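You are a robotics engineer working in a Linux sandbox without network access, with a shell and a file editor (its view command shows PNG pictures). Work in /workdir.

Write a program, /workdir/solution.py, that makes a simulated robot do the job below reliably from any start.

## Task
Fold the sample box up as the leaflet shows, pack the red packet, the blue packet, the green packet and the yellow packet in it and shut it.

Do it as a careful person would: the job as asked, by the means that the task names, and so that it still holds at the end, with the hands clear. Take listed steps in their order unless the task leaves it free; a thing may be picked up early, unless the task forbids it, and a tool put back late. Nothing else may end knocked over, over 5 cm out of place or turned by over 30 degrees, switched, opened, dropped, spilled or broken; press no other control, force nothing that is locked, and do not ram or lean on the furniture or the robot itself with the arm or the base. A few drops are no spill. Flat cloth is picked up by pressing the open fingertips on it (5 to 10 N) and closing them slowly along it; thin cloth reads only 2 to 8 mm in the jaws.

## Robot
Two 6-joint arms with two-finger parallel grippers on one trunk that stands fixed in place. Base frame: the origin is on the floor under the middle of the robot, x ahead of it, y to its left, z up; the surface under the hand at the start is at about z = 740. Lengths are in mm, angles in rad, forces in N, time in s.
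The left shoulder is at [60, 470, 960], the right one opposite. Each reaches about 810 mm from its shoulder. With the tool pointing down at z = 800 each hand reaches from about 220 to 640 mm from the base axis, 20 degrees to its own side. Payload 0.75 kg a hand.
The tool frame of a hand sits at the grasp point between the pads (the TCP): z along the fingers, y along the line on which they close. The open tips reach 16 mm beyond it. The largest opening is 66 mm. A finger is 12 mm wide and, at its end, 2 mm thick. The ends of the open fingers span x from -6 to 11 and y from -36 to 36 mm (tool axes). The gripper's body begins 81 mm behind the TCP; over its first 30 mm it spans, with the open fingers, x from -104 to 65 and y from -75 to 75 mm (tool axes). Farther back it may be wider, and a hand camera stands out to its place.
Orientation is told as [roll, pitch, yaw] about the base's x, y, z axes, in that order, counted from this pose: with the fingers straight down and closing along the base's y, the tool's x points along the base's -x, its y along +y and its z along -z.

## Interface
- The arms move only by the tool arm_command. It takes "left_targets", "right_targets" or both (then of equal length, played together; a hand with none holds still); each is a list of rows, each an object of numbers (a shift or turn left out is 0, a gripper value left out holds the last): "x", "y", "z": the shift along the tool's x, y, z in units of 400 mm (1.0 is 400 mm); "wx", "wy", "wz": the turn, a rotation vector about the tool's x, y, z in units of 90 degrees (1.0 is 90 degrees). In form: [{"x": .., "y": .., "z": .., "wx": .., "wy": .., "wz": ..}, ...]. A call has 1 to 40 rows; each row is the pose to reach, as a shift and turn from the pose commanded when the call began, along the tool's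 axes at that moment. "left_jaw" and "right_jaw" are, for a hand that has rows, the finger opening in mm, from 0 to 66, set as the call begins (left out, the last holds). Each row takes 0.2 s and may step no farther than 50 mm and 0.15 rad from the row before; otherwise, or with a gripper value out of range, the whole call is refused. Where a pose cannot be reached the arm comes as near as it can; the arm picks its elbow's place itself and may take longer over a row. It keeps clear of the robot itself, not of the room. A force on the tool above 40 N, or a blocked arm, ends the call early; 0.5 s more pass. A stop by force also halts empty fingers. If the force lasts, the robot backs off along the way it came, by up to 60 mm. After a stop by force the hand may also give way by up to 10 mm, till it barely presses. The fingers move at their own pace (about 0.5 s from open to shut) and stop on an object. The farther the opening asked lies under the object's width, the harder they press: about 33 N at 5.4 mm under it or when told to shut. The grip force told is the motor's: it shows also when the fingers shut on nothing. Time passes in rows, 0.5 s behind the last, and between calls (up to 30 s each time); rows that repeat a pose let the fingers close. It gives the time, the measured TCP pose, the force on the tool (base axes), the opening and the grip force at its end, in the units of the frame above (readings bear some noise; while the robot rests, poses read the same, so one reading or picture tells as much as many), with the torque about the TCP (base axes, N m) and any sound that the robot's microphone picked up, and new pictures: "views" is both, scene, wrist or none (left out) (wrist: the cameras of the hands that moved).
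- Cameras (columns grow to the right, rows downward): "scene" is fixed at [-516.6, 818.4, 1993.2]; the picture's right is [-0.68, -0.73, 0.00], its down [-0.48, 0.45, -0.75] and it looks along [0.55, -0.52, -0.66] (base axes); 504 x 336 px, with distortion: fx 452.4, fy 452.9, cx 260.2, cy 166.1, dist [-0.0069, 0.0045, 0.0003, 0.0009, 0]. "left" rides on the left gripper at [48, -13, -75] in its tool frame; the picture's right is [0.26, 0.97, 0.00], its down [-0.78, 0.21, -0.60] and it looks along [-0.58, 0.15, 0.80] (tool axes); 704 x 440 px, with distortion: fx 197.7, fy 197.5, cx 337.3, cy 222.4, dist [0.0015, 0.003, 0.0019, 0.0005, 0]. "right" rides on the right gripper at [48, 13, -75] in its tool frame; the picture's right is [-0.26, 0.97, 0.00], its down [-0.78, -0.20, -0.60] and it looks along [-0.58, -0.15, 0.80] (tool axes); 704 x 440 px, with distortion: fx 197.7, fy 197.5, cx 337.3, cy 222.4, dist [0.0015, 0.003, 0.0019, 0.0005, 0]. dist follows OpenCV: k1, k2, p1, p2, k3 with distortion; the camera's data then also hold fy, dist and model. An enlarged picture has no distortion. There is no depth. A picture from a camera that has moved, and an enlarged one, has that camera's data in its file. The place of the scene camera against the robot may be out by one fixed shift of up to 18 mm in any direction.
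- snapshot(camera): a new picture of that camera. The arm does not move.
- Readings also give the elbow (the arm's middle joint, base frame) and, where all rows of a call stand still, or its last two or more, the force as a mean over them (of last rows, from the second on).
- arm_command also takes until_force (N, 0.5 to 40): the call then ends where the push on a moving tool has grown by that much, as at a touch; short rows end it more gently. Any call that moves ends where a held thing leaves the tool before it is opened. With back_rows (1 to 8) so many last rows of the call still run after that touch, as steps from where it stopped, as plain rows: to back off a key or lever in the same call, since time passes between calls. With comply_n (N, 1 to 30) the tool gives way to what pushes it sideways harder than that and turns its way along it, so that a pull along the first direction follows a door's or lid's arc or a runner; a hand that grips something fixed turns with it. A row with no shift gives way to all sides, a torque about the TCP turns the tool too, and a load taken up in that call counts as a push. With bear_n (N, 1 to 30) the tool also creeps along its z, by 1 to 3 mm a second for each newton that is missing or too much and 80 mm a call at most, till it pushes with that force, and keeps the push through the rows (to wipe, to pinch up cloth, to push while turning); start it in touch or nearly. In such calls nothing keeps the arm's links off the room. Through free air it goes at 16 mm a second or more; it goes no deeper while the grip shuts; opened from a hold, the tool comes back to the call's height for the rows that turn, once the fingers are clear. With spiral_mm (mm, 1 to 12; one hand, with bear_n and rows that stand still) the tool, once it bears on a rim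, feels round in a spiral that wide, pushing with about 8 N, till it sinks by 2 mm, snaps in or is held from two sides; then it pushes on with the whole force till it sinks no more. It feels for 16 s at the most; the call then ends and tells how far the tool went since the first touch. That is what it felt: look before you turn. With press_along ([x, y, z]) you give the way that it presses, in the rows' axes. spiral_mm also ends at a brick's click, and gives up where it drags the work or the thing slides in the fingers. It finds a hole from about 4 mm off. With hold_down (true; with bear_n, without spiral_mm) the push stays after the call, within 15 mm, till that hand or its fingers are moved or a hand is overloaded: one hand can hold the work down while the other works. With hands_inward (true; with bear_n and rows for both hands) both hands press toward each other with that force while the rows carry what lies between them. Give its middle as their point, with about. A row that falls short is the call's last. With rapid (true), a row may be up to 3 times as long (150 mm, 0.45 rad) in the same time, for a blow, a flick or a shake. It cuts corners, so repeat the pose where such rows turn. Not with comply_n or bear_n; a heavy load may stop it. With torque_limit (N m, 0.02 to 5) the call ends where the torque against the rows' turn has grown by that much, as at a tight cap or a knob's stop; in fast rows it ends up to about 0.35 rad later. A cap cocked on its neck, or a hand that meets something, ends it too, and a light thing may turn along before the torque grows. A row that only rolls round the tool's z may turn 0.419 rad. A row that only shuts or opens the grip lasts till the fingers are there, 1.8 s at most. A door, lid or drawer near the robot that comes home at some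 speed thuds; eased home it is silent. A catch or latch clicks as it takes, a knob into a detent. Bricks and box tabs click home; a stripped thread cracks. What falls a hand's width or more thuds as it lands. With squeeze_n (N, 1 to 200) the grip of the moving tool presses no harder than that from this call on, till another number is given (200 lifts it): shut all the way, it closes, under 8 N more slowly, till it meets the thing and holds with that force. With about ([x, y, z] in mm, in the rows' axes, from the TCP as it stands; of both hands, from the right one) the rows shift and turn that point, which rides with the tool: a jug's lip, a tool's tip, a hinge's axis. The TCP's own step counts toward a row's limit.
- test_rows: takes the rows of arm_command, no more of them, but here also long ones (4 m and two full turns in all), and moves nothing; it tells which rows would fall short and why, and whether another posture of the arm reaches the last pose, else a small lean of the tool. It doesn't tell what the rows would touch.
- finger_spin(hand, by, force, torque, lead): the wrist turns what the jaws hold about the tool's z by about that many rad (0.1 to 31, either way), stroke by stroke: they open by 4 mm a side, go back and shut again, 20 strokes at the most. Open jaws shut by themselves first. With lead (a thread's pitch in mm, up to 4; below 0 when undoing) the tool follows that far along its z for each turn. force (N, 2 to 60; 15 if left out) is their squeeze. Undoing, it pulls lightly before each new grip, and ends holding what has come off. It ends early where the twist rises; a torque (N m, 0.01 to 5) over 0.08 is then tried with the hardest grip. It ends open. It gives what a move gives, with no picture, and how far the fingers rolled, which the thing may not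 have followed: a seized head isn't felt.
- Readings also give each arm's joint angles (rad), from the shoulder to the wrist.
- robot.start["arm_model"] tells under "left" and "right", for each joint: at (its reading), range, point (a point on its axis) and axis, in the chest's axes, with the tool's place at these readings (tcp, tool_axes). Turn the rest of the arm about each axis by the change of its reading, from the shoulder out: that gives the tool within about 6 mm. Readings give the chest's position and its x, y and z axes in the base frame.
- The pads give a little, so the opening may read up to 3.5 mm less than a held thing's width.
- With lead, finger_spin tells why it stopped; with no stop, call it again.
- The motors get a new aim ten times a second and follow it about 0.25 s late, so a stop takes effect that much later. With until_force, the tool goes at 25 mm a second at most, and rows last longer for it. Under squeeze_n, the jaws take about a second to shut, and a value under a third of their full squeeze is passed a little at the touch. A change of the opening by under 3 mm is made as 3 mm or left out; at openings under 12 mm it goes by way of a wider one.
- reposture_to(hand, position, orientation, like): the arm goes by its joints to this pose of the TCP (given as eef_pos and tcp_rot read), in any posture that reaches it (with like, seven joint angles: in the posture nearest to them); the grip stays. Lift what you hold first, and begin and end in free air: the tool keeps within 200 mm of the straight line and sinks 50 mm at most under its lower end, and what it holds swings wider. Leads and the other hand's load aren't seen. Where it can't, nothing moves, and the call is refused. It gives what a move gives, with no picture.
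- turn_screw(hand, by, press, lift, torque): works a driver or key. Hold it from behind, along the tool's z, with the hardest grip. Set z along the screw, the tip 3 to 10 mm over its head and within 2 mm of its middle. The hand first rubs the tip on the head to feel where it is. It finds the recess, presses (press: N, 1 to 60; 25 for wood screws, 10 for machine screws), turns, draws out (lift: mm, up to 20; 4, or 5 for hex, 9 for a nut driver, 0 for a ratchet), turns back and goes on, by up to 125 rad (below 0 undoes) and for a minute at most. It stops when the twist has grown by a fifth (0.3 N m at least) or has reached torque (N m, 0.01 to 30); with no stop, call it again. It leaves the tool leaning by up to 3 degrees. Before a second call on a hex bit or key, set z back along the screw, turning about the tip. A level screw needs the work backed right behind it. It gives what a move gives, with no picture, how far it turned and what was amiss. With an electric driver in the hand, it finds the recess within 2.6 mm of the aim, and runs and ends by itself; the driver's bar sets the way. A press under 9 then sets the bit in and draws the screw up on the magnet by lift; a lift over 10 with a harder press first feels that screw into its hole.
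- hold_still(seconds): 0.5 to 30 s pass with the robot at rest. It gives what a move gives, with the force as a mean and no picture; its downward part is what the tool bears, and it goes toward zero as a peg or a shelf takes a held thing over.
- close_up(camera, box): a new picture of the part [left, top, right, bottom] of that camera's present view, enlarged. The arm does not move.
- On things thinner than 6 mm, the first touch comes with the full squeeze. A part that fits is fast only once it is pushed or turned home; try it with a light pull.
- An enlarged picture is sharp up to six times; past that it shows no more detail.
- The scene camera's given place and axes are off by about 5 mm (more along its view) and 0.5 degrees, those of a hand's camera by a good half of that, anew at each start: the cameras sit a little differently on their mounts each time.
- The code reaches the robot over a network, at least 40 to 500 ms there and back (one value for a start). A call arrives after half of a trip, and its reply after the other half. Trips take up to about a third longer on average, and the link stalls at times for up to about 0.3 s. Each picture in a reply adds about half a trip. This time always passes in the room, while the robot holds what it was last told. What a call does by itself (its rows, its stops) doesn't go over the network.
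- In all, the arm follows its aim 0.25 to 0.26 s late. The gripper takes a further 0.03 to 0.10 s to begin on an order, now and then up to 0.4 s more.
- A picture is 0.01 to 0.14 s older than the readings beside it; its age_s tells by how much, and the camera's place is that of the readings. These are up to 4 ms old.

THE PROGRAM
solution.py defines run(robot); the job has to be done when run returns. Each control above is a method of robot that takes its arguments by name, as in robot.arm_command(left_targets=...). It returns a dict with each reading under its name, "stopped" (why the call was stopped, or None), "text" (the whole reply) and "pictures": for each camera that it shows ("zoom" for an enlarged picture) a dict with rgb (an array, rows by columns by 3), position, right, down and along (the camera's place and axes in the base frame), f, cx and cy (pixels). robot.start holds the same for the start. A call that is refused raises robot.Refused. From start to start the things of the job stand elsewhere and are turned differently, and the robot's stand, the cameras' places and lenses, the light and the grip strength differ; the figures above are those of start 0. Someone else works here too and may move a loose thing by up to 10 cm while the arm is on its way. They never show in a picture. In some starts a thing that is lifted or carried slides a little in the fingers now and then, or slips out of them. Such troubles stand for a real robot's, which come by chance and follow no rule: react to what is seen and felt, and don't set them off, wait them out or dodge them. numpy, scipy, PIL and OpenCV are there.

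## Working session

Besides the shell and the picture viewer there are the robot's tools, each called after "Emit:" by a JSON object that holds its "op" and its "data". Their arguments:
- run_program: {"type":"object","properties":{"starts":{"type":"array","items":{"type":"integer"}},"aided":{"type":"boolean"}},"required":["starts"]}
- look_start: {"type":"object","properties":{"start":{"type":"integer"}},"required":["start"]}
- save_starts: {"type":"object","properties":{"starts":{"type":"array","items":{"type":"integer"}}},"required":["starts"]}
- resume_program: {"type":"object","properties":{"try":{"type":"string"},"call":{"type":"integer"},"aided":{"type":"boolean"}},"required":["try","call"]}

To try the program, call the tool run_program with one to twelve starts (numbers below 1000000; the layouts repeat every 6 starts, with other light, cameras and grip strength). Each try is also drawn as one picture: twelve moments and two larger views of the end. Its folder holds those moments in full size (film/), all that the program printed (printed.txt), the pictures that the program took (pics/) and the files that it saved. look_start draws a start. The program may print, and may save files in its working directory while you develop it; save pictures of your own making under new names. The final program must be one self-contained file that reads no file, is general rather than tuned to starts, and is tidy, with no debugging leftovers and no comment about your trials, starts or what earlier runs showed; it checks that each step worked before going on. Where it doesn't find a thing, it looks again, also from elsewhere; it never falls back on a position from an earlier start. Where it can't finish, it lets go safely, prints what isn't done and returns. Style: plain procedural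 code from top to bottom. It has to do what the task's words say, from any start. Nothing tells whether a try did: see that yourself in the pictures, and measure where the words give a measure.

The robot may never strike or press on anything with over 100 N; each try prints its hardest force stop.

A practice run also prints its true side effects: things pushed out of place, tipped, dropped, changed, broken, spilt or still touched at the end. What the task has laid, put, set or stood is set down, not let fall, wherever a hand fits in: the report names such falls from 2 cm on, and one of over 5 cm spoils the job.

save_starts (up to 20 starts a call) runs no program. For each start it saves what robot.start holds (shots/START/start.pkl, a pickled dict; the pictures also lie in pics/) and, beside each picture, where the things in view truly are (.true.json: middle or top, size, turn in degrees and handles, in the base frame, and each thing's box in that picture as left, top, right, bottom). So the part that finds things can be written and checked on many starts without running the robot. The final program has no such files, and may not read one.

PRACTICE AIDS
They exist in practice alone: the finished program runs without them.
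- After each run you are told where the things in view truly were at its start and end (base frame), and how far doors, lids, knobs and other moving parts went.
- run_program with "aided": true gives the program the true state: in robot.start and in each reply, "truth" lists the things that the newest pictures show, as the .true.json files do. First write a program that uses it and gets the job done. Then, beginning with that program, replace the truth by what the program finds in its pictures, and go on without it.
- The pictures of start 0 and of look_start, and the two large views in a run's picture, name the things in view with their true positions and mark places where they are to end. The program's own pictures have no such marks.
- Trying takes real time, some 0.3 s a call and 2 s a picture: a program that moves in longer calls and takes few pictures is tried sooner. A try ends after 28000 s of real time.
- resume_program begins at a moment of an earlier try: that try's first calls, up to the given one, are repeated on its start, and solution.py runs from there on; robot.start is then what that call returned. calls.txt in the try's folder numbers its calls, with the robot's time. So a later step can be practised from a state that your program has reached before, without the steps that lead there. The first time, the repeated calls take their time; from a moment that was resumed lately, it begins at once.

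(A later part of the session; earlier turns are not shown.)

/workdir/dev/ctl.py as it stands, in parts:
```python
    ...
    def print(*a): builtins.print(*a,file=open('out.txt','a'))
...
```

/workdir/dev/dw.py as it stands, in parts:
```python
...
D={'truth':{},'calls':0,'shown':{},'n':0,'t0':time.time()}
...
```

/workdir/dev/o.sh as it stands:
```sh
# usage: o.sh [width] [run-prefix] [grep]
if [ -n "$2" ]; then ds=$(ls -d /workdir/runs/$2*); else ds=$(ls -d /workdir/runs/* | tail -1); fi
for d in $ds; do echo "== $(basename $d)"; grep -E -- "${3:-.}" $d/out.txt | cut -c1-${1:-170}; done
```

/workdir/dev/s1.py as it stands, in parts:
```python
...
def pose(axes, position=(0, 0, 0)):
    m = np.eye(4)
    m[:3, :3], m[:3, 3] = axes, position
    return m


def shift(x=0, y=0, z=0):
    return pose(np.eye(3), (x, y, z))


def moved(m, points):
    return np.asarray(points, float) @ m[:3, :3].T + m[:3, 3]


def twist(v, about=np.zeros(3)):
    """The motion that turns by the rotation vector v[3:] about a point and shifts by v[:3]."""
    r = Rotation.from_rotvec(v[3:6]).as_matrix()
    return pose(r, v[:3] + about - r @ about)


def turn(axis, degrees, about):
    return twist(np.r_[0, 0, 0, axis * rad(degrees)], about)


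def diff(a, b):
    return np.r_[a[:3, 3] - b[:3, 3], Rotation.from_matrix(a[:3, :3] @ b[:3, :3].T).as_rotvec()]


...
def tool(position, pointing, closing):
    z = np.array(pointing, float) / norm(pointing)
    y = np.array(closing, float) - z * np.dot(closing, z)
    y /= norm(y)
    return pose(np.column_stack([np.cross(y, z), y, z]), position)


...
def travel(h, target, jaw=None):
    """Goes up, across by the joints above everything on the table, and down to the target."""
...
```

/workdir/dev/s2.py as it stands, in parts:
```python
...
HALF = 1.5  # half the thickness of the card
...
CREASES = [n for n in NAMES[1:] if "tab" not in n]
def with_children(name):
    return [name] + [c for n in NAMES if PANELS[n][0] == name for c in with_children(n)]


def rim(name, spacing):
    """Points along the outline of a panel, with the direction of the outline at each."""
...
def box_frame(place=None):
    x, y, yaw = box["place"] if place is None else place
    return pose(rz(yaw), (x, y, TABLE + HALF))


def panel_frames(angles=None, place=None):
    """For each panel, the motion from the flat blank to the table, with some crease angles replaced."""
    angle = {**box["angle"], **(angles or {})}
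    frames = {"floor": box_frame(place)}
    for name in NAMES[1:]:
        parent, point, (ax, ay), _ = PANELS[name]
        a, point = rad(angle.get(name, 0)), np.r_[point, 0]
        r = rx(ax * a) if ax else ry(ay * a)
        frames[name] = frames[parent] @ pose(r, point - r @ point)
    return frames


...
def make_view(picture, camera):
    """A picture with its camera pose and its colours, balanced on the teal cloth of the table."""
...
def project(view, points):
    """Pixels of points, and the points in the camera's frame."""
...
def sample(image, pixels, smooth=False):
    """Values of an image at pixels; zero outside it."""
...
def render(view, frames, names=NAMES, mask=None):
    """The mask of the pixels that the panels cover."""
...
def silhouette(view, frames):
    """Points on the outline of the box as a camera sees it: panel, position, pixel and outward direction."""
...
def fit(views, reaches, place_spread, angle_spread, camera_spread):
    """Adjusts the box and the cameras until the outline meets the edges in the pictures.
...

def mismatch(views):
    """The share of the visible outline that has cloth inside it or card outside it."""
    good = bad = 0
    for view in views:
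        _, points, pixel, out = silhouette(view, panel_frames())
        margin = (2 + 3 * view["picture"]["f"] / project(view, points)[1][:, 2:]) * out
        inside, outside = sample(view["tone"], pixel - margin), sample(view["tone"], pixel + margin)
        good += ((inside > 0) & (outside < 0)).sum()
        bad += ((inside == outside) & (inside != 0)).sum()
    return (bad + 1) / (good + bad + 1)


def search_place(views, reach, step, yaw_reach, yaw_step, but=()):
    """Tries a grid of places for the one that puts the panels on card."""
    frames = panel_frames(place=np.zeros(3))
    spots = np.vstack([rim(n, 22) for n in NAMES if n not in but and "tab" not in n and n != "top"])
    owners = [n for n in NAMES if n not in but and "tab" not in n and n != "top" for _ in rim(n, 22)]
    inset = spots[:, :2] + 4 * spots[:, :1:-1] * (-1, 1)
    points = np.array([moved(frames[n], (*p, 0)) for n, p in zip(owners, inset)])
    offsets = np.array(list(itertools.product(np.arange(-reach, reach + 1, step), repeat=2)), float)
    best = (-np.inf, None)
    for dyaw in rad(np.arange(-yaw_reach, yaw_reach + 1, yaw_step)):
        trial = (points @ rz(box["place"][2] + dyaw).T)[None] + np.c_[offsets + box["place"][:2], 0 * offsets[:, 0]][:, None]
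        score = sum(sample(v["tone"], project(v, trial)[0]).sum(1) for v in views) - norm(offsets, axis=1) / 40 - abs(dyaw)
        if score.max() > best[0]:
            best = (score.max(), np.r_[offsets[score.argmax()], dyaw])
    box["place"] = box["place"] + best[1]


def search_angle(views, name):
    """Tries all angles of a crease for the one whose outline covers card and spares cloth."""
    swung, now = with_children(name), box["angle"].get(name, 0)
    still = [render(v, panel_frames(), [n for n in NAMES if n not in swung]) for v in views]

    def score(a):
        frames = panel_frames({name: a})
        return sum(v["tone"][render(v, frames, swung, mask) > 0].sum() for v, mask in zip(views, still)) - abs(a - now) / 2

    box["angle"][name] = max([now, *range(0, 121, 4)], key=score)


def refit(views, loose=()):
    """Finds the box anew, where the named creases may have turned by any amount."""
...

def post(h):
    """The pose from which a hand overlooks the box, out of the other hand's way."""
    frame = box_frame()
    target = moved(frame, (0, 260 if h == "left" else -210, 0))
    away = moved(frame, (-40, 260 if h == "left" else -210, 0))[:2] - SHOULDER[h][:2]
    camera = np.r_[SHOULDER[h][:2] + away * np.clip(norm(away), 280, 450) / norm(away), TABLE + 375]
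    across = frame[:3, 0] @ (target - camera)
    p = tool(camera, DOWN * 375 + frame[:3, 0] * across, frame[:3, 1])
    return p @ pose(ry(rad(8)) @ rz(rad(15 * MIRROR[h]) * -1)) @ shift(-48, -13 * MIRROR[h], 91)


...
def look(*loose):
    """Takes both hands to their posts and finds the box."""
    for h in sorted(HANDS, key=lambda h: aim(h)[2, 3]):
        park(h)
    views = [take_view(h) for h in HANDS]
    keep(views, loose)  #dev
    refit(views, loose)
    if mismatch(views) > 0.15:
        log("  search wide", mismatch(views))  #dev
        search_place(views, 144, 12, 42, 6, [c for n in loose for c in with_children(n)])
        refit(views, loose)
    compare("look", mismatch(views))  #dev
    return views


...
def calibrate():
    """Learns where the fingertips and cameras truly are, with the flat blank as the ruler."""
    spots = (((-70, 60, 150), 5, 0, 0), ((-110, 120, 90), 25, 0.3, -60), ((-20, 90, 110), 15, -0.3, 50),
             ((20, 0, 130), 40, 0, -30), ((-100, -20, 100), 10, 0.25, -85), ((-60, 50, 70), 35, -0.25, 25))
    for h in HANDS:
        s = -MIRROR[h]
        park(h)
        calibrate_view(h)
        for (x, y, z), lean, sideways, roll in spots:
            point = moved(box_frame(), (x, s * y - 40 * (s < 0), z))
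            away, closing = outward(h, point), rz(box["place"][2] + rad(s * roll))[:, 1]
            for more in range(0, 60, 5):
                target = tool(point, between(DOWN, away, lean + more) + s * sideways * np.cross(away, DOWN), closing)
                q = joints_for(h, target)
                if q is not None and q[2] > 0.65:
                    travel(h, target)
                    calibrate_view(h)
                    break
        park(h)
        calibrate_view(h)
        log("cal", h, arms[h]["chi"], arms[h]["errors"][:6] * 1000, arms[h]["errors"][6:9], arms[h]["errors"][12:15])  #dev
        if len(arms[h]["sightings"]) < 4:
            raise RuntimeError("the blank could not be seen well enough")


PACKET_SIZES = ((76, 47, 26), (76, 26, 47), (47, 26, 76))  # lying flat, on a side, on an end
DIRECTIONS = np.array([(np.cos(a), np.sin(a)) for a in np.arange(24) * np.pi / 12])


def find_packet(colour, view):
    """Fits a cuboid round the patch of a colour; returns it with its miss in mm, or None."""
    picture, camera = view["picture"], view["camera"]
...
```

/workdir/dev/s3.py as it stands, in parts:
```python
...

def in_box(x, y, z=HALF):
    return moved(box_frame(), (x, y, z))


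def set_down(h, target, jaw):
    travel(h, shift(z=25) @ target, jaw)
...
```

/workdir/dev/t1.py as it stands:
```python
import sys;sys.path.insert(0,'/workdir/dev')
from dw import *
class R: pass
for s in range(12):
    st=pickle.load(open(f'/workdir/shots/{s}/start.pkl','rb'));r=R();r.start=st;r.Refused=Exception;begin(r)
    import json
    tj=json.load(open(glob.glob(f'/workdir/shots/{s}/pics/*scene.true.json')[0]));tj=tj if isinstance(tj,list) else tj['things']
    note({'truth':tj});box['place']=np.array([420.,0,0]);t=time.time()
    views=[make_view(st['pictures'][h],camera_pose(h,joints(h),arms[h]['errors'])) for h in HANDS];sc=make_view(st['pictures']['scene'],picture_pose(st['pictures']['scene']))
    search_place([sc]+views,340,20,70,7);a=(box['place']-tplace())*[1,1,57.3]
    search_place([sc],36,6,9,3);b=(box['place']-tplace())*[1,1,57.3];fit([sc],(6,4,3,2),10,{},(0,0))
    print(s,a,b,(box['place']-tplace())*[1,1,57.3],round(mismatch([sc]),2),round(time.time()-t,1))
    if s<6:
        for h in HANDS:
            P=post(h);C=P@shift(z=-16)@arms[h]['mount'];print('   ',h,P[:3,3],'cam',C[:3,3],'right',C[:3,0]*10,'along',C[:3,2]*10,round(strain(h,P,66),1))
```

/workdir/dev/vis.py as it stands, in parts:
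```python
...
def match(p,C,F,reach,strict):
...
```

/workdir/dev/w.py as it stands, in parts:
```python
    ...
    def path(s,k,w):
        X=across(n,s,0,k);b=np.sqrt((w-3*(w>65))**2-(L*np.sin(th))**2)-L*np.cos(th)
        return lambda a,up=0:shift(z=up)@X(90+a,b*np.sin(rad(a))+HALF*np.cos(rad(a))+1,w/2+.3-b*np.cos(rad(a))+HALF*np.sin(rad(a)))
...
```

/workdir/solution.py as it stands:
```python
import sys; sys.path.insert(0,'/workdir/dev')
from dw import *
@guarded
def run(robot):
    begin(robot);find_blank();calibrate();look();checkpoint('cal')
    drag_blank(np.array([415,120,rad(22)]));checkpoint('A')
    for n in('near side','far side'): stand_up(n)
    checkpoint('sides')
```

```bash
cd /workdir; sh dev/o.sh 190 055_start0; sh dev/o.sh 190 055_start1 | grep -v choose | tail -42; sh dev/o.sh 190 055_start3 'look|^cal|side|STOP|Err'
```

```text
== 055_start0
blank err -10.0,7.8,-0.4  | 0.0 |  box 478,32,-2 c3 t7 r5 cpu1
cal left [1.4 2.7 3.2 1.  4.8 2.4 4.1 0.8] [ -8.5  -3.2  -6.6  35.6  54.7 -53.8] [-1.2 -1.9  0.3] [-1.1  9.3 -1.3]
cal right [1.  4.1 4.  3.1 3.4 3.6 0.8 0.3] [4.  4.7 6.3 7.2 6.9 3. ] [ 1.7 -0.  -1.1] [-2.4  4.1  3.5]
look err -10.0,7.9,-0.4  | 0.13 |  box 478,32,-2 c37 t92 r62 cpu3
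checkpoint cal call 37 t92
  choose drag_blank ((40, 180), 5) 0.7
  choose drag_blank ((-75, -160), 5) 0.4
dragged  box 435,109,19 l: e -3,5,-1 F 8,-2,9 w12/0 r: e -1,0,0 F -4,-11,18 w12/0 t112
look err -10.1,7.8,0.0  | 0.13 |  box 435,109,19 c55 t124 r92 cpu3
  choose drag_blank ((40, 180), 5) 0.7
  choose drag_blank ((-75, -160), 5) 0.4
dragged  box 428,113,22 l: e -1,3,-1 F 9,-2,9 w12/0 r: e -3,2,0 F -7,-11,20 w13/1 t141
  search wide 0.15306122448979592
look err -10.5,8.0,-0.5  | 0.15 |  box 428,113,22 c73 t154 r118 cpu4
checkpoint A call 73 t154
  choose prise_up ('left', 25, -1, 54) 0.0
  squeeze  box 427,113,22 l: e 2,0,-1 F -1,0,15 w63/7 t170
  4 ns=8 box 427,113,22 l: e 0,0,-1 F -1,2,24 w62/6 t172
  top ns=0 box 426,113,22 l: e 4,0,-8 F 0,-0,17 w44/0 t177
look err -10.3,7.7,0.1  | 0.11 |  box 426,114,21 c87 t186 r144 cpu4
near side -0 -> -0
  choose prise_up ('left', 25, -1, 54) 0.0
  squeeze  box 425,113,21 l: e 1,1,-1 F -0,1,16 w62/6 t202
  4 ns=8 box 425,113,21 l: e 0,1,-2 F -1,3,26 w61/10 t205
  top ns=56 box 426,114,21 l: e -9,2,-6 F -5,2,21 w47/10 t210
STOP stopped in row 4 (left hand): the held thing left the tool; the commanded pose is now the measured one []
look err -9.9,7.4,-0.7  | 0.05 | ns=30 box 433,115,22 c104 t228 r179 cpu4
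near side -0 -> 31
  choose overbend ('left', 0, -12, -1, 44) 5.6
  around  box 433,115,22 l: e 0,2,-1 F -1,4,2 w40/0 t240
  grip ns=31 box 434,115,22 l: e 1,-0,0 F -1,5,7 w23/8 t242
  held 111 ns=116 fs=1 box 428,111,22 l: e 2,-2,4 F -4,4,8 w14/6 t251
STOP stopped in row 4 (left hand): the held thing left the tool; the commanded pose is now the measured one []
look err -9.8,7.8,0.1  | 0.05 | ns=66 box 428,111,22 c120 t264 r208 cpu5
near side 31 -> 65
  choose overbend ('left', 0, 0, -1, 0) 0.9
  around  box 428,111,22 l: e 1,1,0 F -0,-1,1 w32/0 t272
  grip  box 429,111,22 l: e 1,1,-1 F -1,0,3 w2/33 t274
  held 145 ns=140 nfe=-7 nbe=-7 box 431,111,22 l: e 1,-1,1 F -3,4,5 w3/20 t289
look err -10.2,7.8,-0.2  | 0.03 | ns=83 nfe=-1 nbe=-1 box 431,112,22 c132 t301 r242 cpu5
near side 65 -> 83
  choose prise_up ('left', 25, 1, 54) 0.0
  squeeze  box 432,112,22 l: e -1,2,-2 F 1,-2,14 w62/5 t316
  4 fs=9 box 432,112,22 l: e 0,2,-2 F 7,-7,18 w62/9 t318
  top fs=57 box 428,112,23 l: e 5,5,-6 F 6,-7,18 w46/7 t324
look err -9.5,8.2,-0.0  | 0.06 | fs=31 box 420,112,22 c147 t340 r280 cpu5
far side 0 -> 31
  choose overbend ('left', 0, 12, 1, 44) 6.0
  around fs=29 box 420,112,22 l: e 3,1,-2 F 7,-7,-1 w39/0 t351
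  grip fs=34 box 422,112,22 l: e 0,-2,3 F 3,-3,1 w21/6 t353
  held 103 fs=117 box 428,116,21 l: e -3,-1,-1 F -1,-1,4 w14/6 t362
STOP stopped in row 3 (left hand): the held thing left the tool; the commanded pose is now the measured one []
look err -9.6,7.7,-0.5 fs+2 | 0.03 | fs=67 box 429,118,21 c163 t374 r315 cpu6
far side 31 -> 68
  choose overbend ('left', 55, 0, 1, 0) 0.8
  around  box 429,118,21 l: e -2,-0,-4 F 3,-4,-0 w32/0 t383
  grip  box 427,118,21 l: e -4,-0,-5 F 3,-4,-0 w2/20 t386
  held 148 fs=137 ffe=-6 fbe=-6 back=1 box 429,113,20 z747 tilt3 l: e -0,-6,13 F -1,7,25 w3/21 t401
look err -9.4,8.1,-0.2  | 0.04 | fs=82 ffe=-1 fbe=-1 back=-0 box 425,117,20 c175 t412 r353 cpu6
far side 68 -> 81
checkpoint sides call 175 t412
== 055_start1
blank err -6.5,5.4,-0.2  | 0.28 |  box 414,0,2 c3 t8 r6 cpu1
cal left [0.8 2.8 3.1 3.  2.4 2.5 1.4 0.7] [ 11.6   1.6   1.4 -53.4  -5.7  33.7] [-3.5 -0.9  1.8] [-7.6  1.2 -1.1]
cal right [0.5 0.6 1.  2.  3.3 2.6 4.2 2.3] [ 16.5   2.3  -5.8 -62.9  18.3 -42. ] [0.4 1.9 0.2] [-6.6  8.1 -1.7]
look err -7.2,5.2,-0.3  | 0.13 |  box 414,0,2 c37 t94 r62 cpu3
checkpoint cal call 37 t94
dragged  box 426,106,20 l: e -2,9,-1 F 5,-5,8 w12/0 r: e 1,-3,-1 F -6,-9,16 w12/0 t116
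look err -6.3,4.6,-0.3  | 0.13 |  box 426,105,20 c55 t129 r96 cpu3
checkpoint A call 55 t129
  squeeze  box 425,104,20 l: e 1,2,-2 F -1,2,12 w61/8 t147
  4 ns=8 box 425,104,20 l: e -0,2,-2 F -2,3,24 w60/7 t151
  top ns=56 box 425,104,20 l: e -8,3,-7 F -5,6,22 w46/8 t156
  search wide 0.48936170212765956
look err -23.8,-1.5,-0.8 ns+34 | 0.47 | ns=30 box 434,107,21 c70 t172 r130 cpu4
near side -0 -> 65
  around  box 434,107,21 l: e -1,0,-0 F 0,-1,1 w42/0 t183
  grip  box 436,108,21 l: e 0,1,-1 F -1,1,6 w17/19 t189
  held 148 ns=88 box 438,102,22 l: e 17,-8,29 F 1,9,27 w18/21 t204
look err -6.0,4.4,0.2  | 0.05 | ns=40 box 437,104,21 c82 t215 r167 cpu4
near side 65 -> 41
  around  box 437,104,21 l: e 0,0,0 F 1,-1,2 w45/0 t225
  grip ns=43 box 438,104,21 l: e 2,1,1 F -2,1,10 w12/17 t228
  held 148 ns=139 nfe=-10 nbe=-9 box 423,94,22 l: e 7,-4,6 F -3,6,12 w3/20 t243
look err -6.2,4.7,-0.1  | 0.05 | ns=83 nfe=-1 nbe=-1 box 420,95,21 c94 t255 r199 cpu5
near side 41 -> 83
  squeeze  box 421,95,21 l: e 1,1,-2 F -3,3,15 w62/5 t272
  4 fs=8 box 421,95,21 l: e 2,1,-2 F 6,-6,17 w62/9 t274
  top fs=24 box 420,96,22 l: e 1,3,-9 F 4,-5,17 w42/0 t280
look err -6.4,5.1,-0.7 fs+2 | 0.05 |  box 416,95,22 c108 t290 r227 cpu5
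far side 0 -> 25
  around  box 416,95,22 l: e 3,1,-1 F 7,-6,-3 w36/0 t304
  grip fs=27 box 414,96,21 l: e -0,-1,2 F 3,-1,2 w17/9 t307
  held 105 fs=124 box 425,102,20 l: e -1,-0,-3 F 1,-1,4 w9/3 t316
look err -5.5,5.4,-0.4  | 0.04 | fs=70 box 422,103,20 c122 t327 r260 cpu5
far side 25 -> 70
  around  box 422,103,20 l: e 1,-0,-0 F 2,-1,2 w32/0 t340
  grip  box 422,103,20 l: e -1,1,-4 F 0,1,2 w2/21 t343
  held 148 ns=78 fs=138 ffe=-4 fbe=-4 back=3 box 423,99,19 z751 tilt4 l: e -0,-7,14 F -1,2,8 w4/19 t353
look err -8.5,4.0,-1.0 ns+3 fs-4 | 0.05 | fs=81 ffe=-1 fbe=-1 back=-0 nw=1 box 428,97,19 c134 t365 r294 cpu6
far side 70 -> 76
checkpoint sides call 134 t365
== 055_start3
cal left [1.  1.  1.7 0.9 0.4 1.  1.5 1.1] [-16.6  -1.7   7.4  30.1 -15.4 -22.2] [ 0.9  3.7 -3.8] [9.4 4.8 2.1]
cal right [0.5 1.5 1.8 1.3 3.  2.7 0.8 1.3] [  4.6  -1.7   7.7 -15.2 -58.9  97.8] [ 0.2 -0.9  1.1] [ 4.4  6.5 -0.3]
look err 14.4,6.9,0.7  | 0.11 |  box 424,-20,-6 c37 t82 r60 cpu3
look err 12.2,6.5,-0.0  | 0.11 |  box 410,107,20 c55 t111 r91 cpu3
look err 13.1,7.0,0.8 ns+17 | 0.06 | ns=30 box 414,108,19 c70 t150 r124 cpu4
near side -0 -> 47
look err 12.6,7.3,0.4  | 0.07 | ns=43 box 425,107,20 c82 t186 r156 cpu4
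near side 47 -> 43
look err 12.8,7.4,0.5  | 0.06 | ns=83 nfe=-1 nbe=-1 box 412,100,20 c94 t221 r185 cpu4
near side 43 -> 83
look err 13.4,6.7,-0.1  | 0.05 | fs=26 box 402,100,21 c109 t258 r217 cpu5
far side -0 -> 26
STOP stopped in row 4 (left hand): the held thing left the tool; the commanded pose is now the measured one []
look err 12.6,6.9,0.2  | 0.07 | fs=72 ffe=-1 box 414,109,18 c125 t293 r248 cpu5
far side 26 -> 73
look err 13.4,7.1,0.0  | 0.07 | fs=82 ffe=-1 fbe=-1 box 411,109,18 c137 t330 r285 cpu6
far side 73 -> 83
checkpoint sides call 137 t330
```

```bash
cd /workdir; cat > dev/kv.py <<'EOF'
import sys;sys.path.insert(0,'/workdir/dev')
from dw import *
from PIL import Image
def load(f):
    k=pickle.load(open(f,'rb'));box['place']=k['box']['place'].copy();box['angle']=dict(k['box']['angle']);D['truth']=k['truth'];packets.clear();packets.update(k.get('packets',{}))
    return k,[make_view(p,c) for p,c in k['views']]
def draw(v,tone=False):
    im=v['picture']['rgb'].astype(float);im=np.clip(im*110/np.median(im),0,255).astype(np.uint8)
    if tone: im=(im*0.4+np.where(v['tone'][...,None]>0,(150,90,0),np.where(v['tone'][...,None]<0,(0,60,150),(0,0,0)))).astype(np.uint8)
    for u,w in silhouette(v,panel_frames())[2]: im[int(round(w)),int(round(u))]=(255,255,0)
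    return im
if __name__=='__main__':
    rows=[]
    for f in sys.argv[1:]:
        k,vs=load(f)
        if k['tag'] and k['tag'][0]!='cal' or not k['tag']: refit(vs,k['tag'])
        print(f,k['tag'],box['place'],{n:round(a) for n,a in box['angle'].items() if abs(a)>2},mismatch(vs))
        rows.append(np.hstack([draw(v,i)[:300,120:560] for v in vs for i in(0,1)][:4]))
    Image.fromarray(np.vstack(rows)).save('/workdir/dev/m.png');print('ok')
EOF
python3 dev/kv.py runs/055_start1/k0070.pkl runs/055_start3/k0070.pkl runs/055_start0/k0073.pkl
```

```text
runs/055_start1/k0070.pkl ('near side',) [408.1 104.8   0.4] {'near side': 71} 0.48936170212765956
runs/055_start3/k0070.pkl ('near side',) [427.1 115.    0.3] {'near side': 47} 0.059154929577464786
runs/055_start0/k0073.pkl () [417.5 121.    0.4] {} 0.15306122448979592
ok
```

View /workdir/dev/m.png

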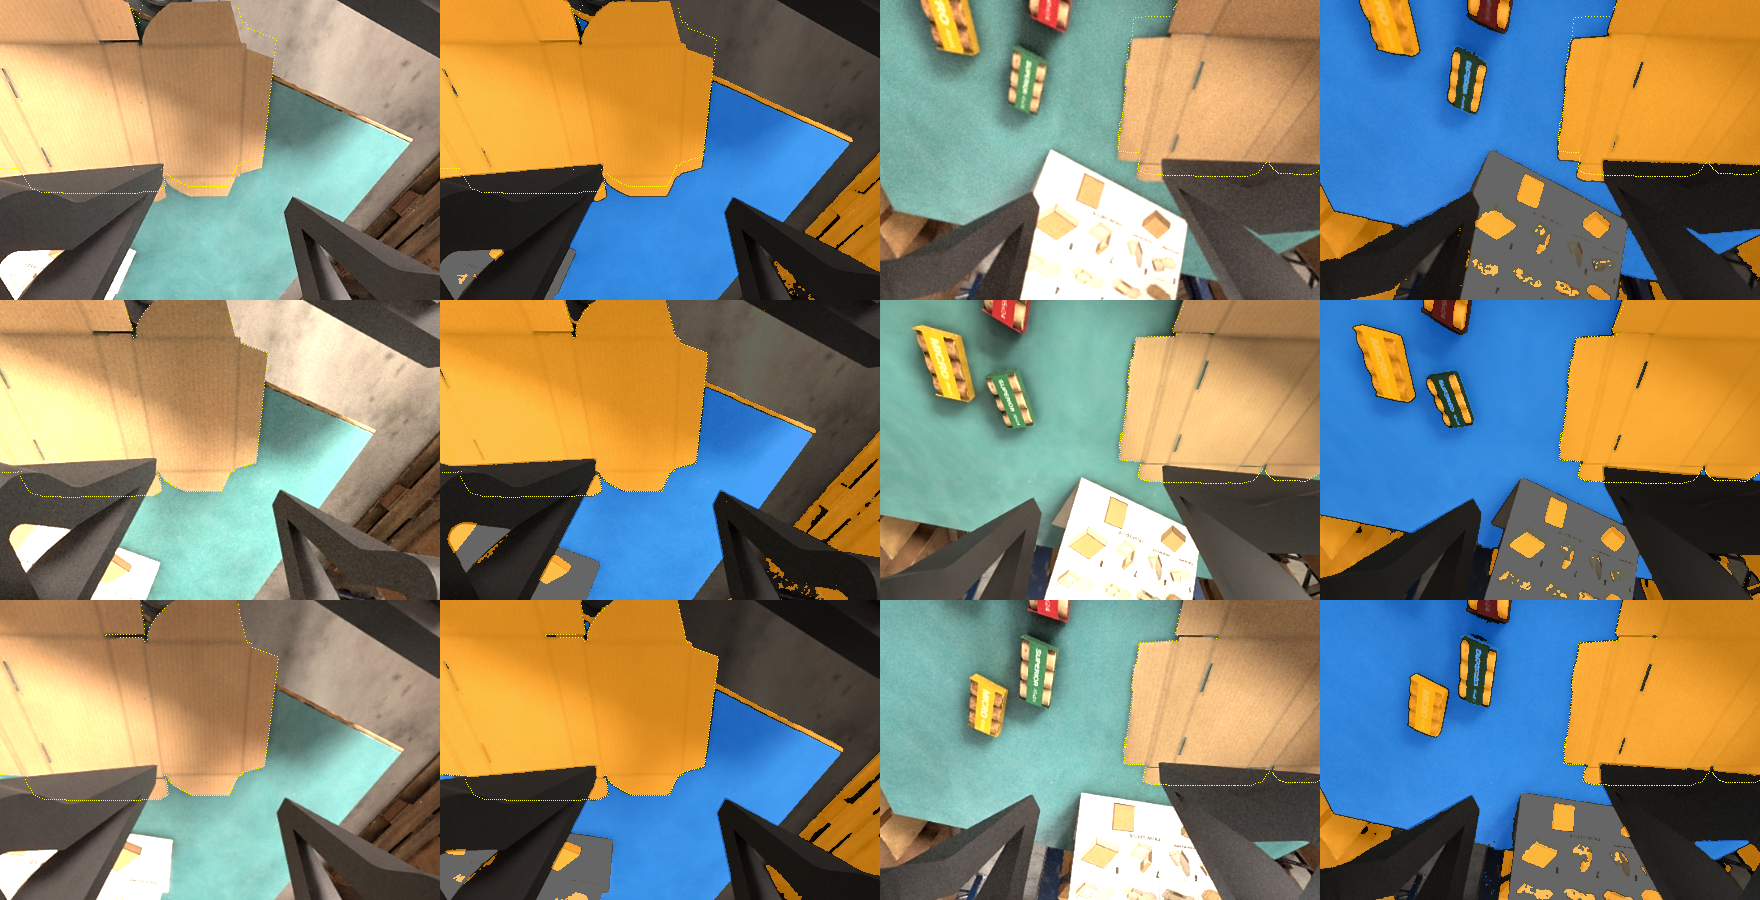

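```bash
cd /workdir; cat > dev/ed.py <<'EOF'
"""python3 dev/ed.py file  < 'old\n=====\nnew' blocks separated by a line '#####'"""
import sys,re
def rep(path,old,new):
    s=open(path).read();assert s.count(old)==1,(s.count(old),old[:80]);open(path,'w').write(s.replace(old,new))
def setdef(path,code):
    """replaces top-level functions by name"""
    s=open(path).read()
    for block in re.split(r'\n\n\n(?=def )',code.strip('\n')):
        name=re.match(r'def (\w+)',block).group(1)
        m=re.search(rf'^def {name}\(.*?(?=^\S|\Z)',s,re.S|re.M)
        m=re.search(rf'^def {name}\(.*?\n(?=\n\n\S|\n# ---|\Z)',s,re.S|re.M)
        assert m,name
        s=s[:m.start()]+block+'\n'+s[m.end():]
    open(path,'w').write(s)
EOF
cat > /tmp/e.py <<'EOF'
import sys;sys.path.insert(0,'/workdir/dev')
from ed import *
setdef('/workdir/dev/s2.py','''
def mismatch(views):
    """The share of the visible outline that has cloth inside it or card outside it."""
    good = bad = 0
    for view in views:
        frames = panel_frames()
        _, points, pixel, out = silhouette(view, frames)
        margin = (2 + 3 * view["picture"]["f"] / project(view, points)[1][:, 2:]) * out
        inside, outside = sample(view["tone"], pixel - margin), sample(view["tone"], pixel + margin)
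        clear = sample(cv2.dilate(render(view, frames), np.ones((3, 3))), pixel + margin) == 0
        good += (clear & (inside > 0) & (outside < 0)).sum()
        bad += (clear & (inside == outside) & (inside != 0)).sum()
    return (bad + 1) / (good + bad + 1)


def search_place(views, reach, step, yaw_reach, yaw_step, loose=()):
    """Tries a grid of places for the one that has card inside the panels and cloth around them."""
    frames, swung = panel_frames(), [c for n in loose for c in with_children(n)]
    rims = {n: rim(n, 22) for n in CREASES + ["floor"] if n not in swung and n != "top"}
    inside, outside = (np.vstack([moved(frames[n], np.c_[r[:, :2] + d * r[:, :1:-1] * (-1, 1), 0 * r[:, 0]])
                                  for n, r in rims.items()]) for d in (4, -6))
    probes = []
    for view in views:
        covered = sum(render(view, panel_frames({n: a for n in loose})) for a in (0, 45, 90))
        clear = outside[sample(covered, project(view, outside)[0]) == 0]
        probes.append((view, np.vstack([inside, clear]), np.r_[np.ones(len(inside)), -np.ones(len(clear))]))
    offsets = np.array([(x, y, 0.0) for x, y in itertools.product(range(-reach, reach + 1, step), repeat=2)])
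    best = (-np.inf, None)
    for degrees in range(-yaw_reach, yaw_reach + 1, yaw_step):
        spin = turn(-DOWN, degrees, frames["floor"][:3, 3])
        score = sum(sample(view["tone"], project(view, moved(spin, points) + offsets[:, None])[0]) @ wanted
                    for view, points, wanted in probes) - norm(offsets, axis=1) / 40 - abs(degrees) / 60
        if score.max() > best[0]:
            best = (score.max(), offsets[score.argmax()] + (0, 0, rad(degrees)))
    box["place"] = box["place"] + best[1]


def refit(views, loose=()):
    """Finds the box anew, where the named creases may have turned by any amount."""
    search_place(views, 24, 4, 6, 2, loose)
    for name in list(loose) * min(len(loose), 2):
        search_angle(views, name)
    fit(views, (8, 5), 6, {n: 5 for n in loose}, (0.1, 0.0003))
    for name in loose:
        search_angle(views, name)
    fit(views, (5, 4, 3, 2), 3, {n: 4 if n in loose else 0.4 for n in CREASES}, (0.15, 0.0004))


def camera_at(h, position, target):
    """The pose that puts a hand's camera at a position, with the target in the part not hidden by the fingers."""
    sight = target - position
    p = tool(position, sight, np.cross(sight, DOWN))
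    return p @ pose(ry(rad(7)) @ rz(rad(-15 * MIRROR[h]))) @ shift(-48, -13 * MIRROR[h], 91)


def post(h):
    """The pose from which a hand looks along the box, out of the other hand's way."""
    stand, target = ((0, 395), (0, 190)) if h == "left" else ((0, -255), (0, -50))
    away = in_box(*stand)[:2] - SHOULDER[h][:2]
    position = SHOULDER[h][:2] + away * np.clip(norm(away), 260, 490) / norm(away)
    return camera_at(h, np.r_[position, TABLE + 375], in_box(*target))


def park(h):
    if norm(diff(aim(h), post(h)) * np.repeat([1, 300], 3)) > 40:
        travel(h, post(h), jaw=6)
''') if 0 else None
import re
p='/workdir/dev/s2.py';s=open(p).read()
s=s.replace('def post(h):','def camera_at(h):\n    pass\n\n\ndef post(h):');open(p,'w').write(s)
src=open('/tmp/e.py').read();code=src[src.index("'''")+3:src.index("''') if 0")]
setdef(p,code)
rep(p,'search_place(views, 144, 12, 42, 6, [c for n in loose for c in with_children(n)])','search_place(views, 144, 12, 42, 6, loose)')
rep(p,'''def panel_frames(''','''def in_box(x, y, z=HALF):
    return moved(box_frame(), (x, y, z))


def panel_frames(''')
rep('/workdir/dev/s3.py','''def in_box(x, y, z=HALF):
    return moved(box_frame(), (x, y, z))


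''','')
rep(p,'''            raise RuntimeError("the blank could not be seen well enough")
''','''            raise RuntimeError("the blank could not be seen well enough")
    # The blank was first placed by the scene camera; what both arms agree on is that camera's error.
    common = twist(-np.mean([arms[h]["errors"][12:] for h in HANDS], 0) * (1, 1, 0, 0, 0, 1), BENCH)
    for arm in arms.values():
        mount = common @ twist(arm["errors"][12:], BENCH)
        arm["errors"][12:], arm["unmount"] = diff(mount @ shift(*BENCH), shift(*BENCH)), inv(mount)
    frame = common @ box_frame()
    box["place"] = np.r_[frame[:2, 3], np.arctan2(frame[1, 0], frame[0, 0])]
''')
EOF
python3 /tmp/e.py && python3 dev/t1.py
```

```text
0 [2. 8. 2.] [-10.   8.  -1.] [-9.6  7.2 -0.4] 0.0 1.5
    left [ 481.5  353.9 1049.1] cam [ 485.   433.8 1116. ] right [10.  -0.5  0. ] along [-0.4 -8.5 -5.2] 0.0
    right [ 461.3 -135.6 1049.1] cam [ 458.7 -215.4 1115.1] right [-10.    0.4  -0. ] along [ 0.3  8.5 -5.2] 0.0
1 [-14.   0.  -2.] [-8.  6.  1.] [-6.5  5.4 -0.2] 0.28 1.6
    left [ 397.9  320.2 1049.1] cam [ 395.7  400.7 1115.8] right [10.   0.3  0. ] along [ 0.2 -8.5 -5.2] 0.0
    right [ 413.1 -169.5 1049.1] cam [ 415.6 -249.  1115.4] right [-10.   -0.3  -0. ] along [-0.3  8.5 -5.2] 0.0
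2 [1. 8. 0.] [-11.  -4.   0.] [-13.9  -3.2   0. ] 0.0 1.4
    left [ 445.2  343.8 1049.1] cam [ 445.2  423.9 1115.7] right [10. -0.  0.] along [-0.  -8.5 -5.2] 0.0
    right [ 445.3 -146.2 1049.1] cam [ 445.8 -225.9 1115.1] right [-10.  -0.  -0.] along [-0.   8.5 -5.2] 0.0
3 [-4.  0. -1.] [14.  6.  2.] [14.2  6.5  0.9] 0.02 1.5
    left [ 466.1  300.2 1049.1] cam [ 472.7  380.6 1115.1] right [10.  -0.9  0. ] along [-0.8 -8.5 -5.2] 0.0
    right [ 422.9 -187.8 1049.1] cam [ 416.4 -268.4 1114.6] right [-10.    0.8   0. ] along [ 0.7  8.5 -5.2] 0.0
4 [11. -2. -1.] [-19.  28.  -1.] [-18.7  29.6  -1.5] 0.01 1.4
    left [ 159.5  631.6 1066.7] cam [ 133.3  719.9 1116.1] right [9.6 2.9 0. ] along [ 2.7 -9.  -3.4] 0.1
    right [ 376.7   -1.3 1068. ] cam [ 374.6  -93.  1115.4] right [-10.    0.2  -0. ] along [ 0.2  9.5 -3.2] 0.0
5 [  6. -11.   2.] [  6. -11.  -1.] [ 6.5 -8.5 -0.3] 0.01 1.5
    left [ 414.9  336.4 1049.1] cam [ 408.4  416.6 1115.5] right [10.   0.8  0. ] along [ 0.7 -8.5 -5.2] 0.0
    right [ 455.  -151.9 1049.1] cam [ 461.6 -232.1 1114.7] right [-10.   -0.8   0. ] along [-0.7  8.5 -5.2] 0.0
6 [  2. -12.   2.] [ -4. -18.  -1.] [  0.2 -16.   -0.1] 0.0 1.5
7 [-14.   0.  -2.] [-2.  6.  1.] [-4.4  7.3 -0.2] 0.04 1.5
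8 [1. 8. 0.] [1. 8. 0.] [3.4 9.3 0.1] 0.0 1.5
9 [-24.   0.  -8.] [6. 0. 1.] [ 6.3 -3.1  0.2] 0.05 1.5
10 [-9. 18. -1.] [-9. 12. -1.] [-10.1   9.5  -0.2] 0.0 1.4
11 [6. 9. 2.] [12.  3. -1.] [10.5  3.  -0.1] 0.01 1.5
```

```bash
cd /workdir; ls runs/040_start2 | head -30; cat runs/040_start2/out.txt | cut -c1-200; for r in 039 040 046 047 048 049 053; do echo "--- $r"; tail -n +4 runs/${r}_start2/solution.py 2>/dev/null; done; cat runs/046_start2/out.txt | cut -c1-220
```

```text
calls.txt
ck_ears.pkl
ck_lifted.pkl
ck_rolled.pkl
film
film.png
log.pkl
out.txt
pics
printed.txt
solution.py
v001.png
v002.png
v003.png
v004.png
v005.png
v006.png
v007.png
carry ('left', 0, 0) 0.0
 carried side-=82 box 418,39,0 l: e 2,1,1 F -1,-0,-3 w36/0 t371
fear- (35, 0, 1) 0.4
fear+ (35, 8, 1) 0.4
hold ((0, 20), 20, 0, 1) 0.0
 hold  box 419,39,0 l: e -0,2,-2 F 2,-3,20 w0/14 t380
fear- (35, 0, 1) 0.4
 20 side-=90 fear-=21 box 419,39,0 r: e 4,-0,1 F -4,-3,2 w0/0 t390
 pushed side-=78 fear-=142 box 419,39,0 l: e -0,2,-2 F 2,-3,22 w0/14 r: e -3,2,1 F -3,-4,2 w0/0 t394
 away fear-=84 box 419,39,0 r: e 2,2,3 F -1,-0,-3 w0/0 t406
fear+ (35, 8, 1) 0.4
 20 side+=92 fear+=28 box 418,39,0 r: e -8,7,-5 F 6,3,-4 w0/0 t414
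 pushed side+=78 fear+=134 box 418,39,0 l: e -0,2,-2 F 1,-3,22 w0/14 r: e -4,3,-0 F -6,-6,2 w0/0 t418
 away fear+=80 box 418,39,0 r: e -4,3,-3 F 0,0,-2 w0/0 t430
bear- (-35, 0, 1) 0.3
bear+ (-35, 0, 1) 0.0
hold ((0, -20), 10, 10, -1) 0.4
 hold  box 418,40,0 r: e -6,0,-1 F 4,4,22 w0/0 t448
bear- (-35, 0, 1) 0.3
 20 side-=90 bear-=17 box 418,40,0 l: e 2,-1,-1 F -4,2,2 w0/14 t457
 pushed side-=76 bear-=141 box 418,40,0 l: e -2,-3,-0 F -1,3,2 w0/14 r: e -6,0,-1 F 3,3,21 w0/0 t461
 away bear-=84 box 418,39,0 l: e 2,-0,2 F -1,0,-3 w0/14 t473
bear+ (-35, 0, 1) 0.0
 20 side+=88 bear+=20 box 418,39,0 l: e -2,-3,-2 F 8,-1,-4 w0/14 t481
 pushed side+=76 bear+=138 box 418,39,0 l: e -0,-2,0 F -6,4,1 w0/14 r: e -6,-0,-1 F 3,2,21 w0/0 t485
 away bear+=82 box 418,39,0 l: e 1,-4,-1 F -0,0,-2 w0/14 t497
checkpoint ears t 511.4 call 195
lift (15, 0, 1) 0.0
hold ((0, 30), 20, 10, -1) 0.7
 hold  box 418,39,0 l: e -0,2,-1 F 4,-4,21 w0/14 t526
 down  box 418,39,0 r: e 2,-2,-1 F 2,1,9 w30/0 t533
 at edge  box 418,40,0 r: e -2,2,-1 F -4,-12,4 w31/3 t535
 12 front=8 top=6 inner=5 box 418,40,0 l: e -1,2,-2 F 2,-1,25 w0/14 r: e -2,3,0 F 0,-6,-3 w31/3 t537
 46 front=0 top=-0 inner=-0 box 418,40,0 l: e -1,2,-2 F 3,-2,24 w0/14 r: e -18,16,-2 F -1,-2,-2 w30/0 t539
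 90  box 418,40,0 l: e -1,2,-2 F 3,-2,24 w0/14 r: e -12,3,-11 F -5,-6,0 w30/0 t542
 away  box 418,40,0 r: e 4,-7,-1 F 6,4,-2 w30/0 t549
checkpoint lifted t 549.0 call 212
roll (0, 1) 0.3
STOP stopped in row 20 (right hand): the force on the tool passed its limit at 58 N (the readings are from after the stop); the commanded pose is now the measured one []
STOP stopped in row 3 (right hand): the force on the tool passed its limit at 61 N (the readings are from after the stop); the commanded pose is now the measured one []
STOP stopped in row 3 (right hand): the force on the tool passed its limit at 55 N (the readings are from after the stop); the commanded pose is now the measured one []
 up  box 418,40,0 r: e 0,0,0 F 2,2,4 w52/0 t557
 50  box 418,40,0 l: e -1,2,-1 F 1,-1,1 w0/14 r: e -17,11,-1 F -3,-3,1 w52/0 t559
 90  box 418,40,0 l: e -1,2,-1 F 0,-1,-0 w0/14 r: e -9,2,-7 F -5,-3,2 w52/0 t561
 108  box 418,40,0 r: e 0,-6,-5 F -4,-3,1 w45/0 t563
 124  box 418,40,0 r: e 1,-1,6 F -5,-5,1 w38/0 t564
 140  box 418,40,0 r: e 1,1,8 F -6,-5,1 w30/0 t565
 156  box 418,40,0 r: e 1,1,9 F -5,-6,1 w22/0 t566
 170  box 418,40,0 r: e 1,1,9 F -5,-7,2 w15/0 t568
 pinched  box 418,40,0 r: e 4,-1,10 F -6,-8,2 w0/18 t569
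 tilted  box 419,41,0 r: e 5,-9,-1 F -5,-10,2 w0/18 t571
 open  box 418,40,0 r: e 4,-2,6 F 2,2,-2 w30/0 t574
 away  box 418,40,0 r: e 3,-3,6 F 1,-1,-2 w30/0 t575
checkpoint rolled t 592.1 call 236
--- 039
    restore(robot,'/workdir/runs/036_start2/ck_far.pkl');see()
    slide('left',np.array([418,40,0.]));see()
    ears('right','left',('fear-','fear+'),[(0,20),(0,50)])
    shot('front ears',(0,0,20),200)
    let_go('left');travel('left',park('left'))
    ears('left','right',('bear-','bear+'),[(0,-20),(0,-50)])
    let_go('right');travel('right',park('right'));travel('left',park('left'))
    shot('ears',(0,0,20),200);checkpoint('ears')
    raise_front();see();shot('lifted',(0,-60,30),130);checkpoint('lifted')
    roll();see();let_go('left');travel('right',park('right'));travel('left',park('left'));shot('rolled',(0,-20,30),150);checkpoint('rolled')
--- 040
    restore(robot,'/workdir/runs/036_start2/ck_far.pkl');see()
    carry(np.array([418,40,0.]));see()
    ears('right','left',('fear-','fear+'),[(0,20),(0,50)])
    shot('front ears',(0,0,20),200)
    let_go('left');travel('left',park('left'))
    ears('left','right',('bear-','bear+'),[(0,-20),(0,-50)])
    let_go('right');travel('right',park('right'));travel('left',park('left'))
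    shot('ears',(0,0,20),200);checkpoint('ears')
    raise_front();see();shot('lifted',(0,-60,30),130);checkpoint('lifted')
    roll();see();let_go('left');travel('right',park('right'));travel('left',park('left'));shot('rolled',(0,-20,30),150);checkpoint('rolled')
--- 046
    restore(robot,'/workdir/runs/044_start2/ck_over.pkl');S['calls']=215
    latch();see();travel('left',park('left'));shot('rolled',(0,-20,30),150);checkpoint('rolled')
--- 047
    restore(robot,'/workdir/runs/046_start2/ck_rolled.pkl');S['calls']=236
    note(S['robot'].snapshot(camera='scene'));see()
    print({k:(v['centre'],v.get('yaw')) for k,v in S['truth'].items() if 'sample box ' not in k})
    carry(np.array([475,0,rad(15)]));see();travel('left',park('left'));travel('right',park('right'));shot('carried',(0,100,0),260);checkpoint('c2')
    flap('tuck');shot('tuck',(0,200,0),200);checkpoint('tuck')
--- 048
    restore(robot,'/workdir/runs/047_start2/ck_tuck.pkl');see()
    flap('wing+');travel('left',park('left'));shot('wing+',(0,200,0),200)
    flap('wing-');travel('left',park('left'));shot('wing-',(0,200,0),200);checkpoint('wings')
--- 049
    restore(robot,'/workdir/runs/048_start2/ck_wings.pkl');see()
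    carry(np.array([420,20,0.]));see();travel('right',park('right'));travel('left',park('left'));checkpoint('c3')
    raise_lid();travel('right',park('right'));shot('raised',(0,60,40),220);checkpoint('raised')
--- 053
    restore(robot,'/workdir/runs/048_start2/ck_wings.pkl');see()
    for n,want,hold in(('wing-',135,30),('wing+',148,10),('wing-',148,30),('tuck',148,30)):
        fold(n,want,hold);note(S['robot'].snapshot(camera='scene'));see();print(S['ang'][n])
    travel('left',park('left'));checkpoint('wings2')
 squeezed side+=90 fear-=90 fear+=91 front=90 top=98 inner=49 box 419,40,1 l: e 1,0,-1 F -3,2,20 w2/24 r: e 0,3,2 F -3,-3,6 w31/6 t561
 eased fear+=90 inner=47 box 419,40,1 r: e 2,0,2 F -6,-8,2 w35/2 t563
 rolled front=89 top=92 inner=68 box 420,41,1 r: e 3,0,3 F 5,6,0 w20/24 t565
 level inner=69 box 419,39,0 r: e 1,-1,4 F -5,-7,3 w20/24 t566
[]
 eased top=92 inner=64 box 419,39,0 r: e 1,-1,5 F -4,-6,4 w25/2 t568
 rolled side+=89 top=74 inner=97 box 419,40,0 r: e 1,1,5 F 3,3,-0 w14/23 t570
 level  box 419,39,0 r: e 1,-1,5 F -6,-8,7 w14/22 t572
[]
 eased top=76 inner=91 box 419,39,0 r: e 1,-1,1 F -4,-6,2 w18/2 t573
 rolled side+=88 front=90 top=70 inner=109 box 419,39,0 r: e 1,1,1 F 3,5,0 w11/24 t575
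 level top=80 inner=100 box 419,39,0 r: e 1,-1,1 F -5,-7,2 w8/18 t576
['heard: click, click']
 pushed  box 419,39,0 r: e 2,-1,1 F 4,6,9 w8/18 t578
 open inner=99 box 419,39,0 r: e 1,-3,-0 F 3,4,-1 w29/0 t580
 away  box 419,39,0 r: e -0,-3,-0 F -0,-1,-3 w29/0 t582
 away  box 420,39,0 l: e 1,1,0 F 2,-3,-2 w36/0 t590
checkpoint rolled t 597.6 call 236
```

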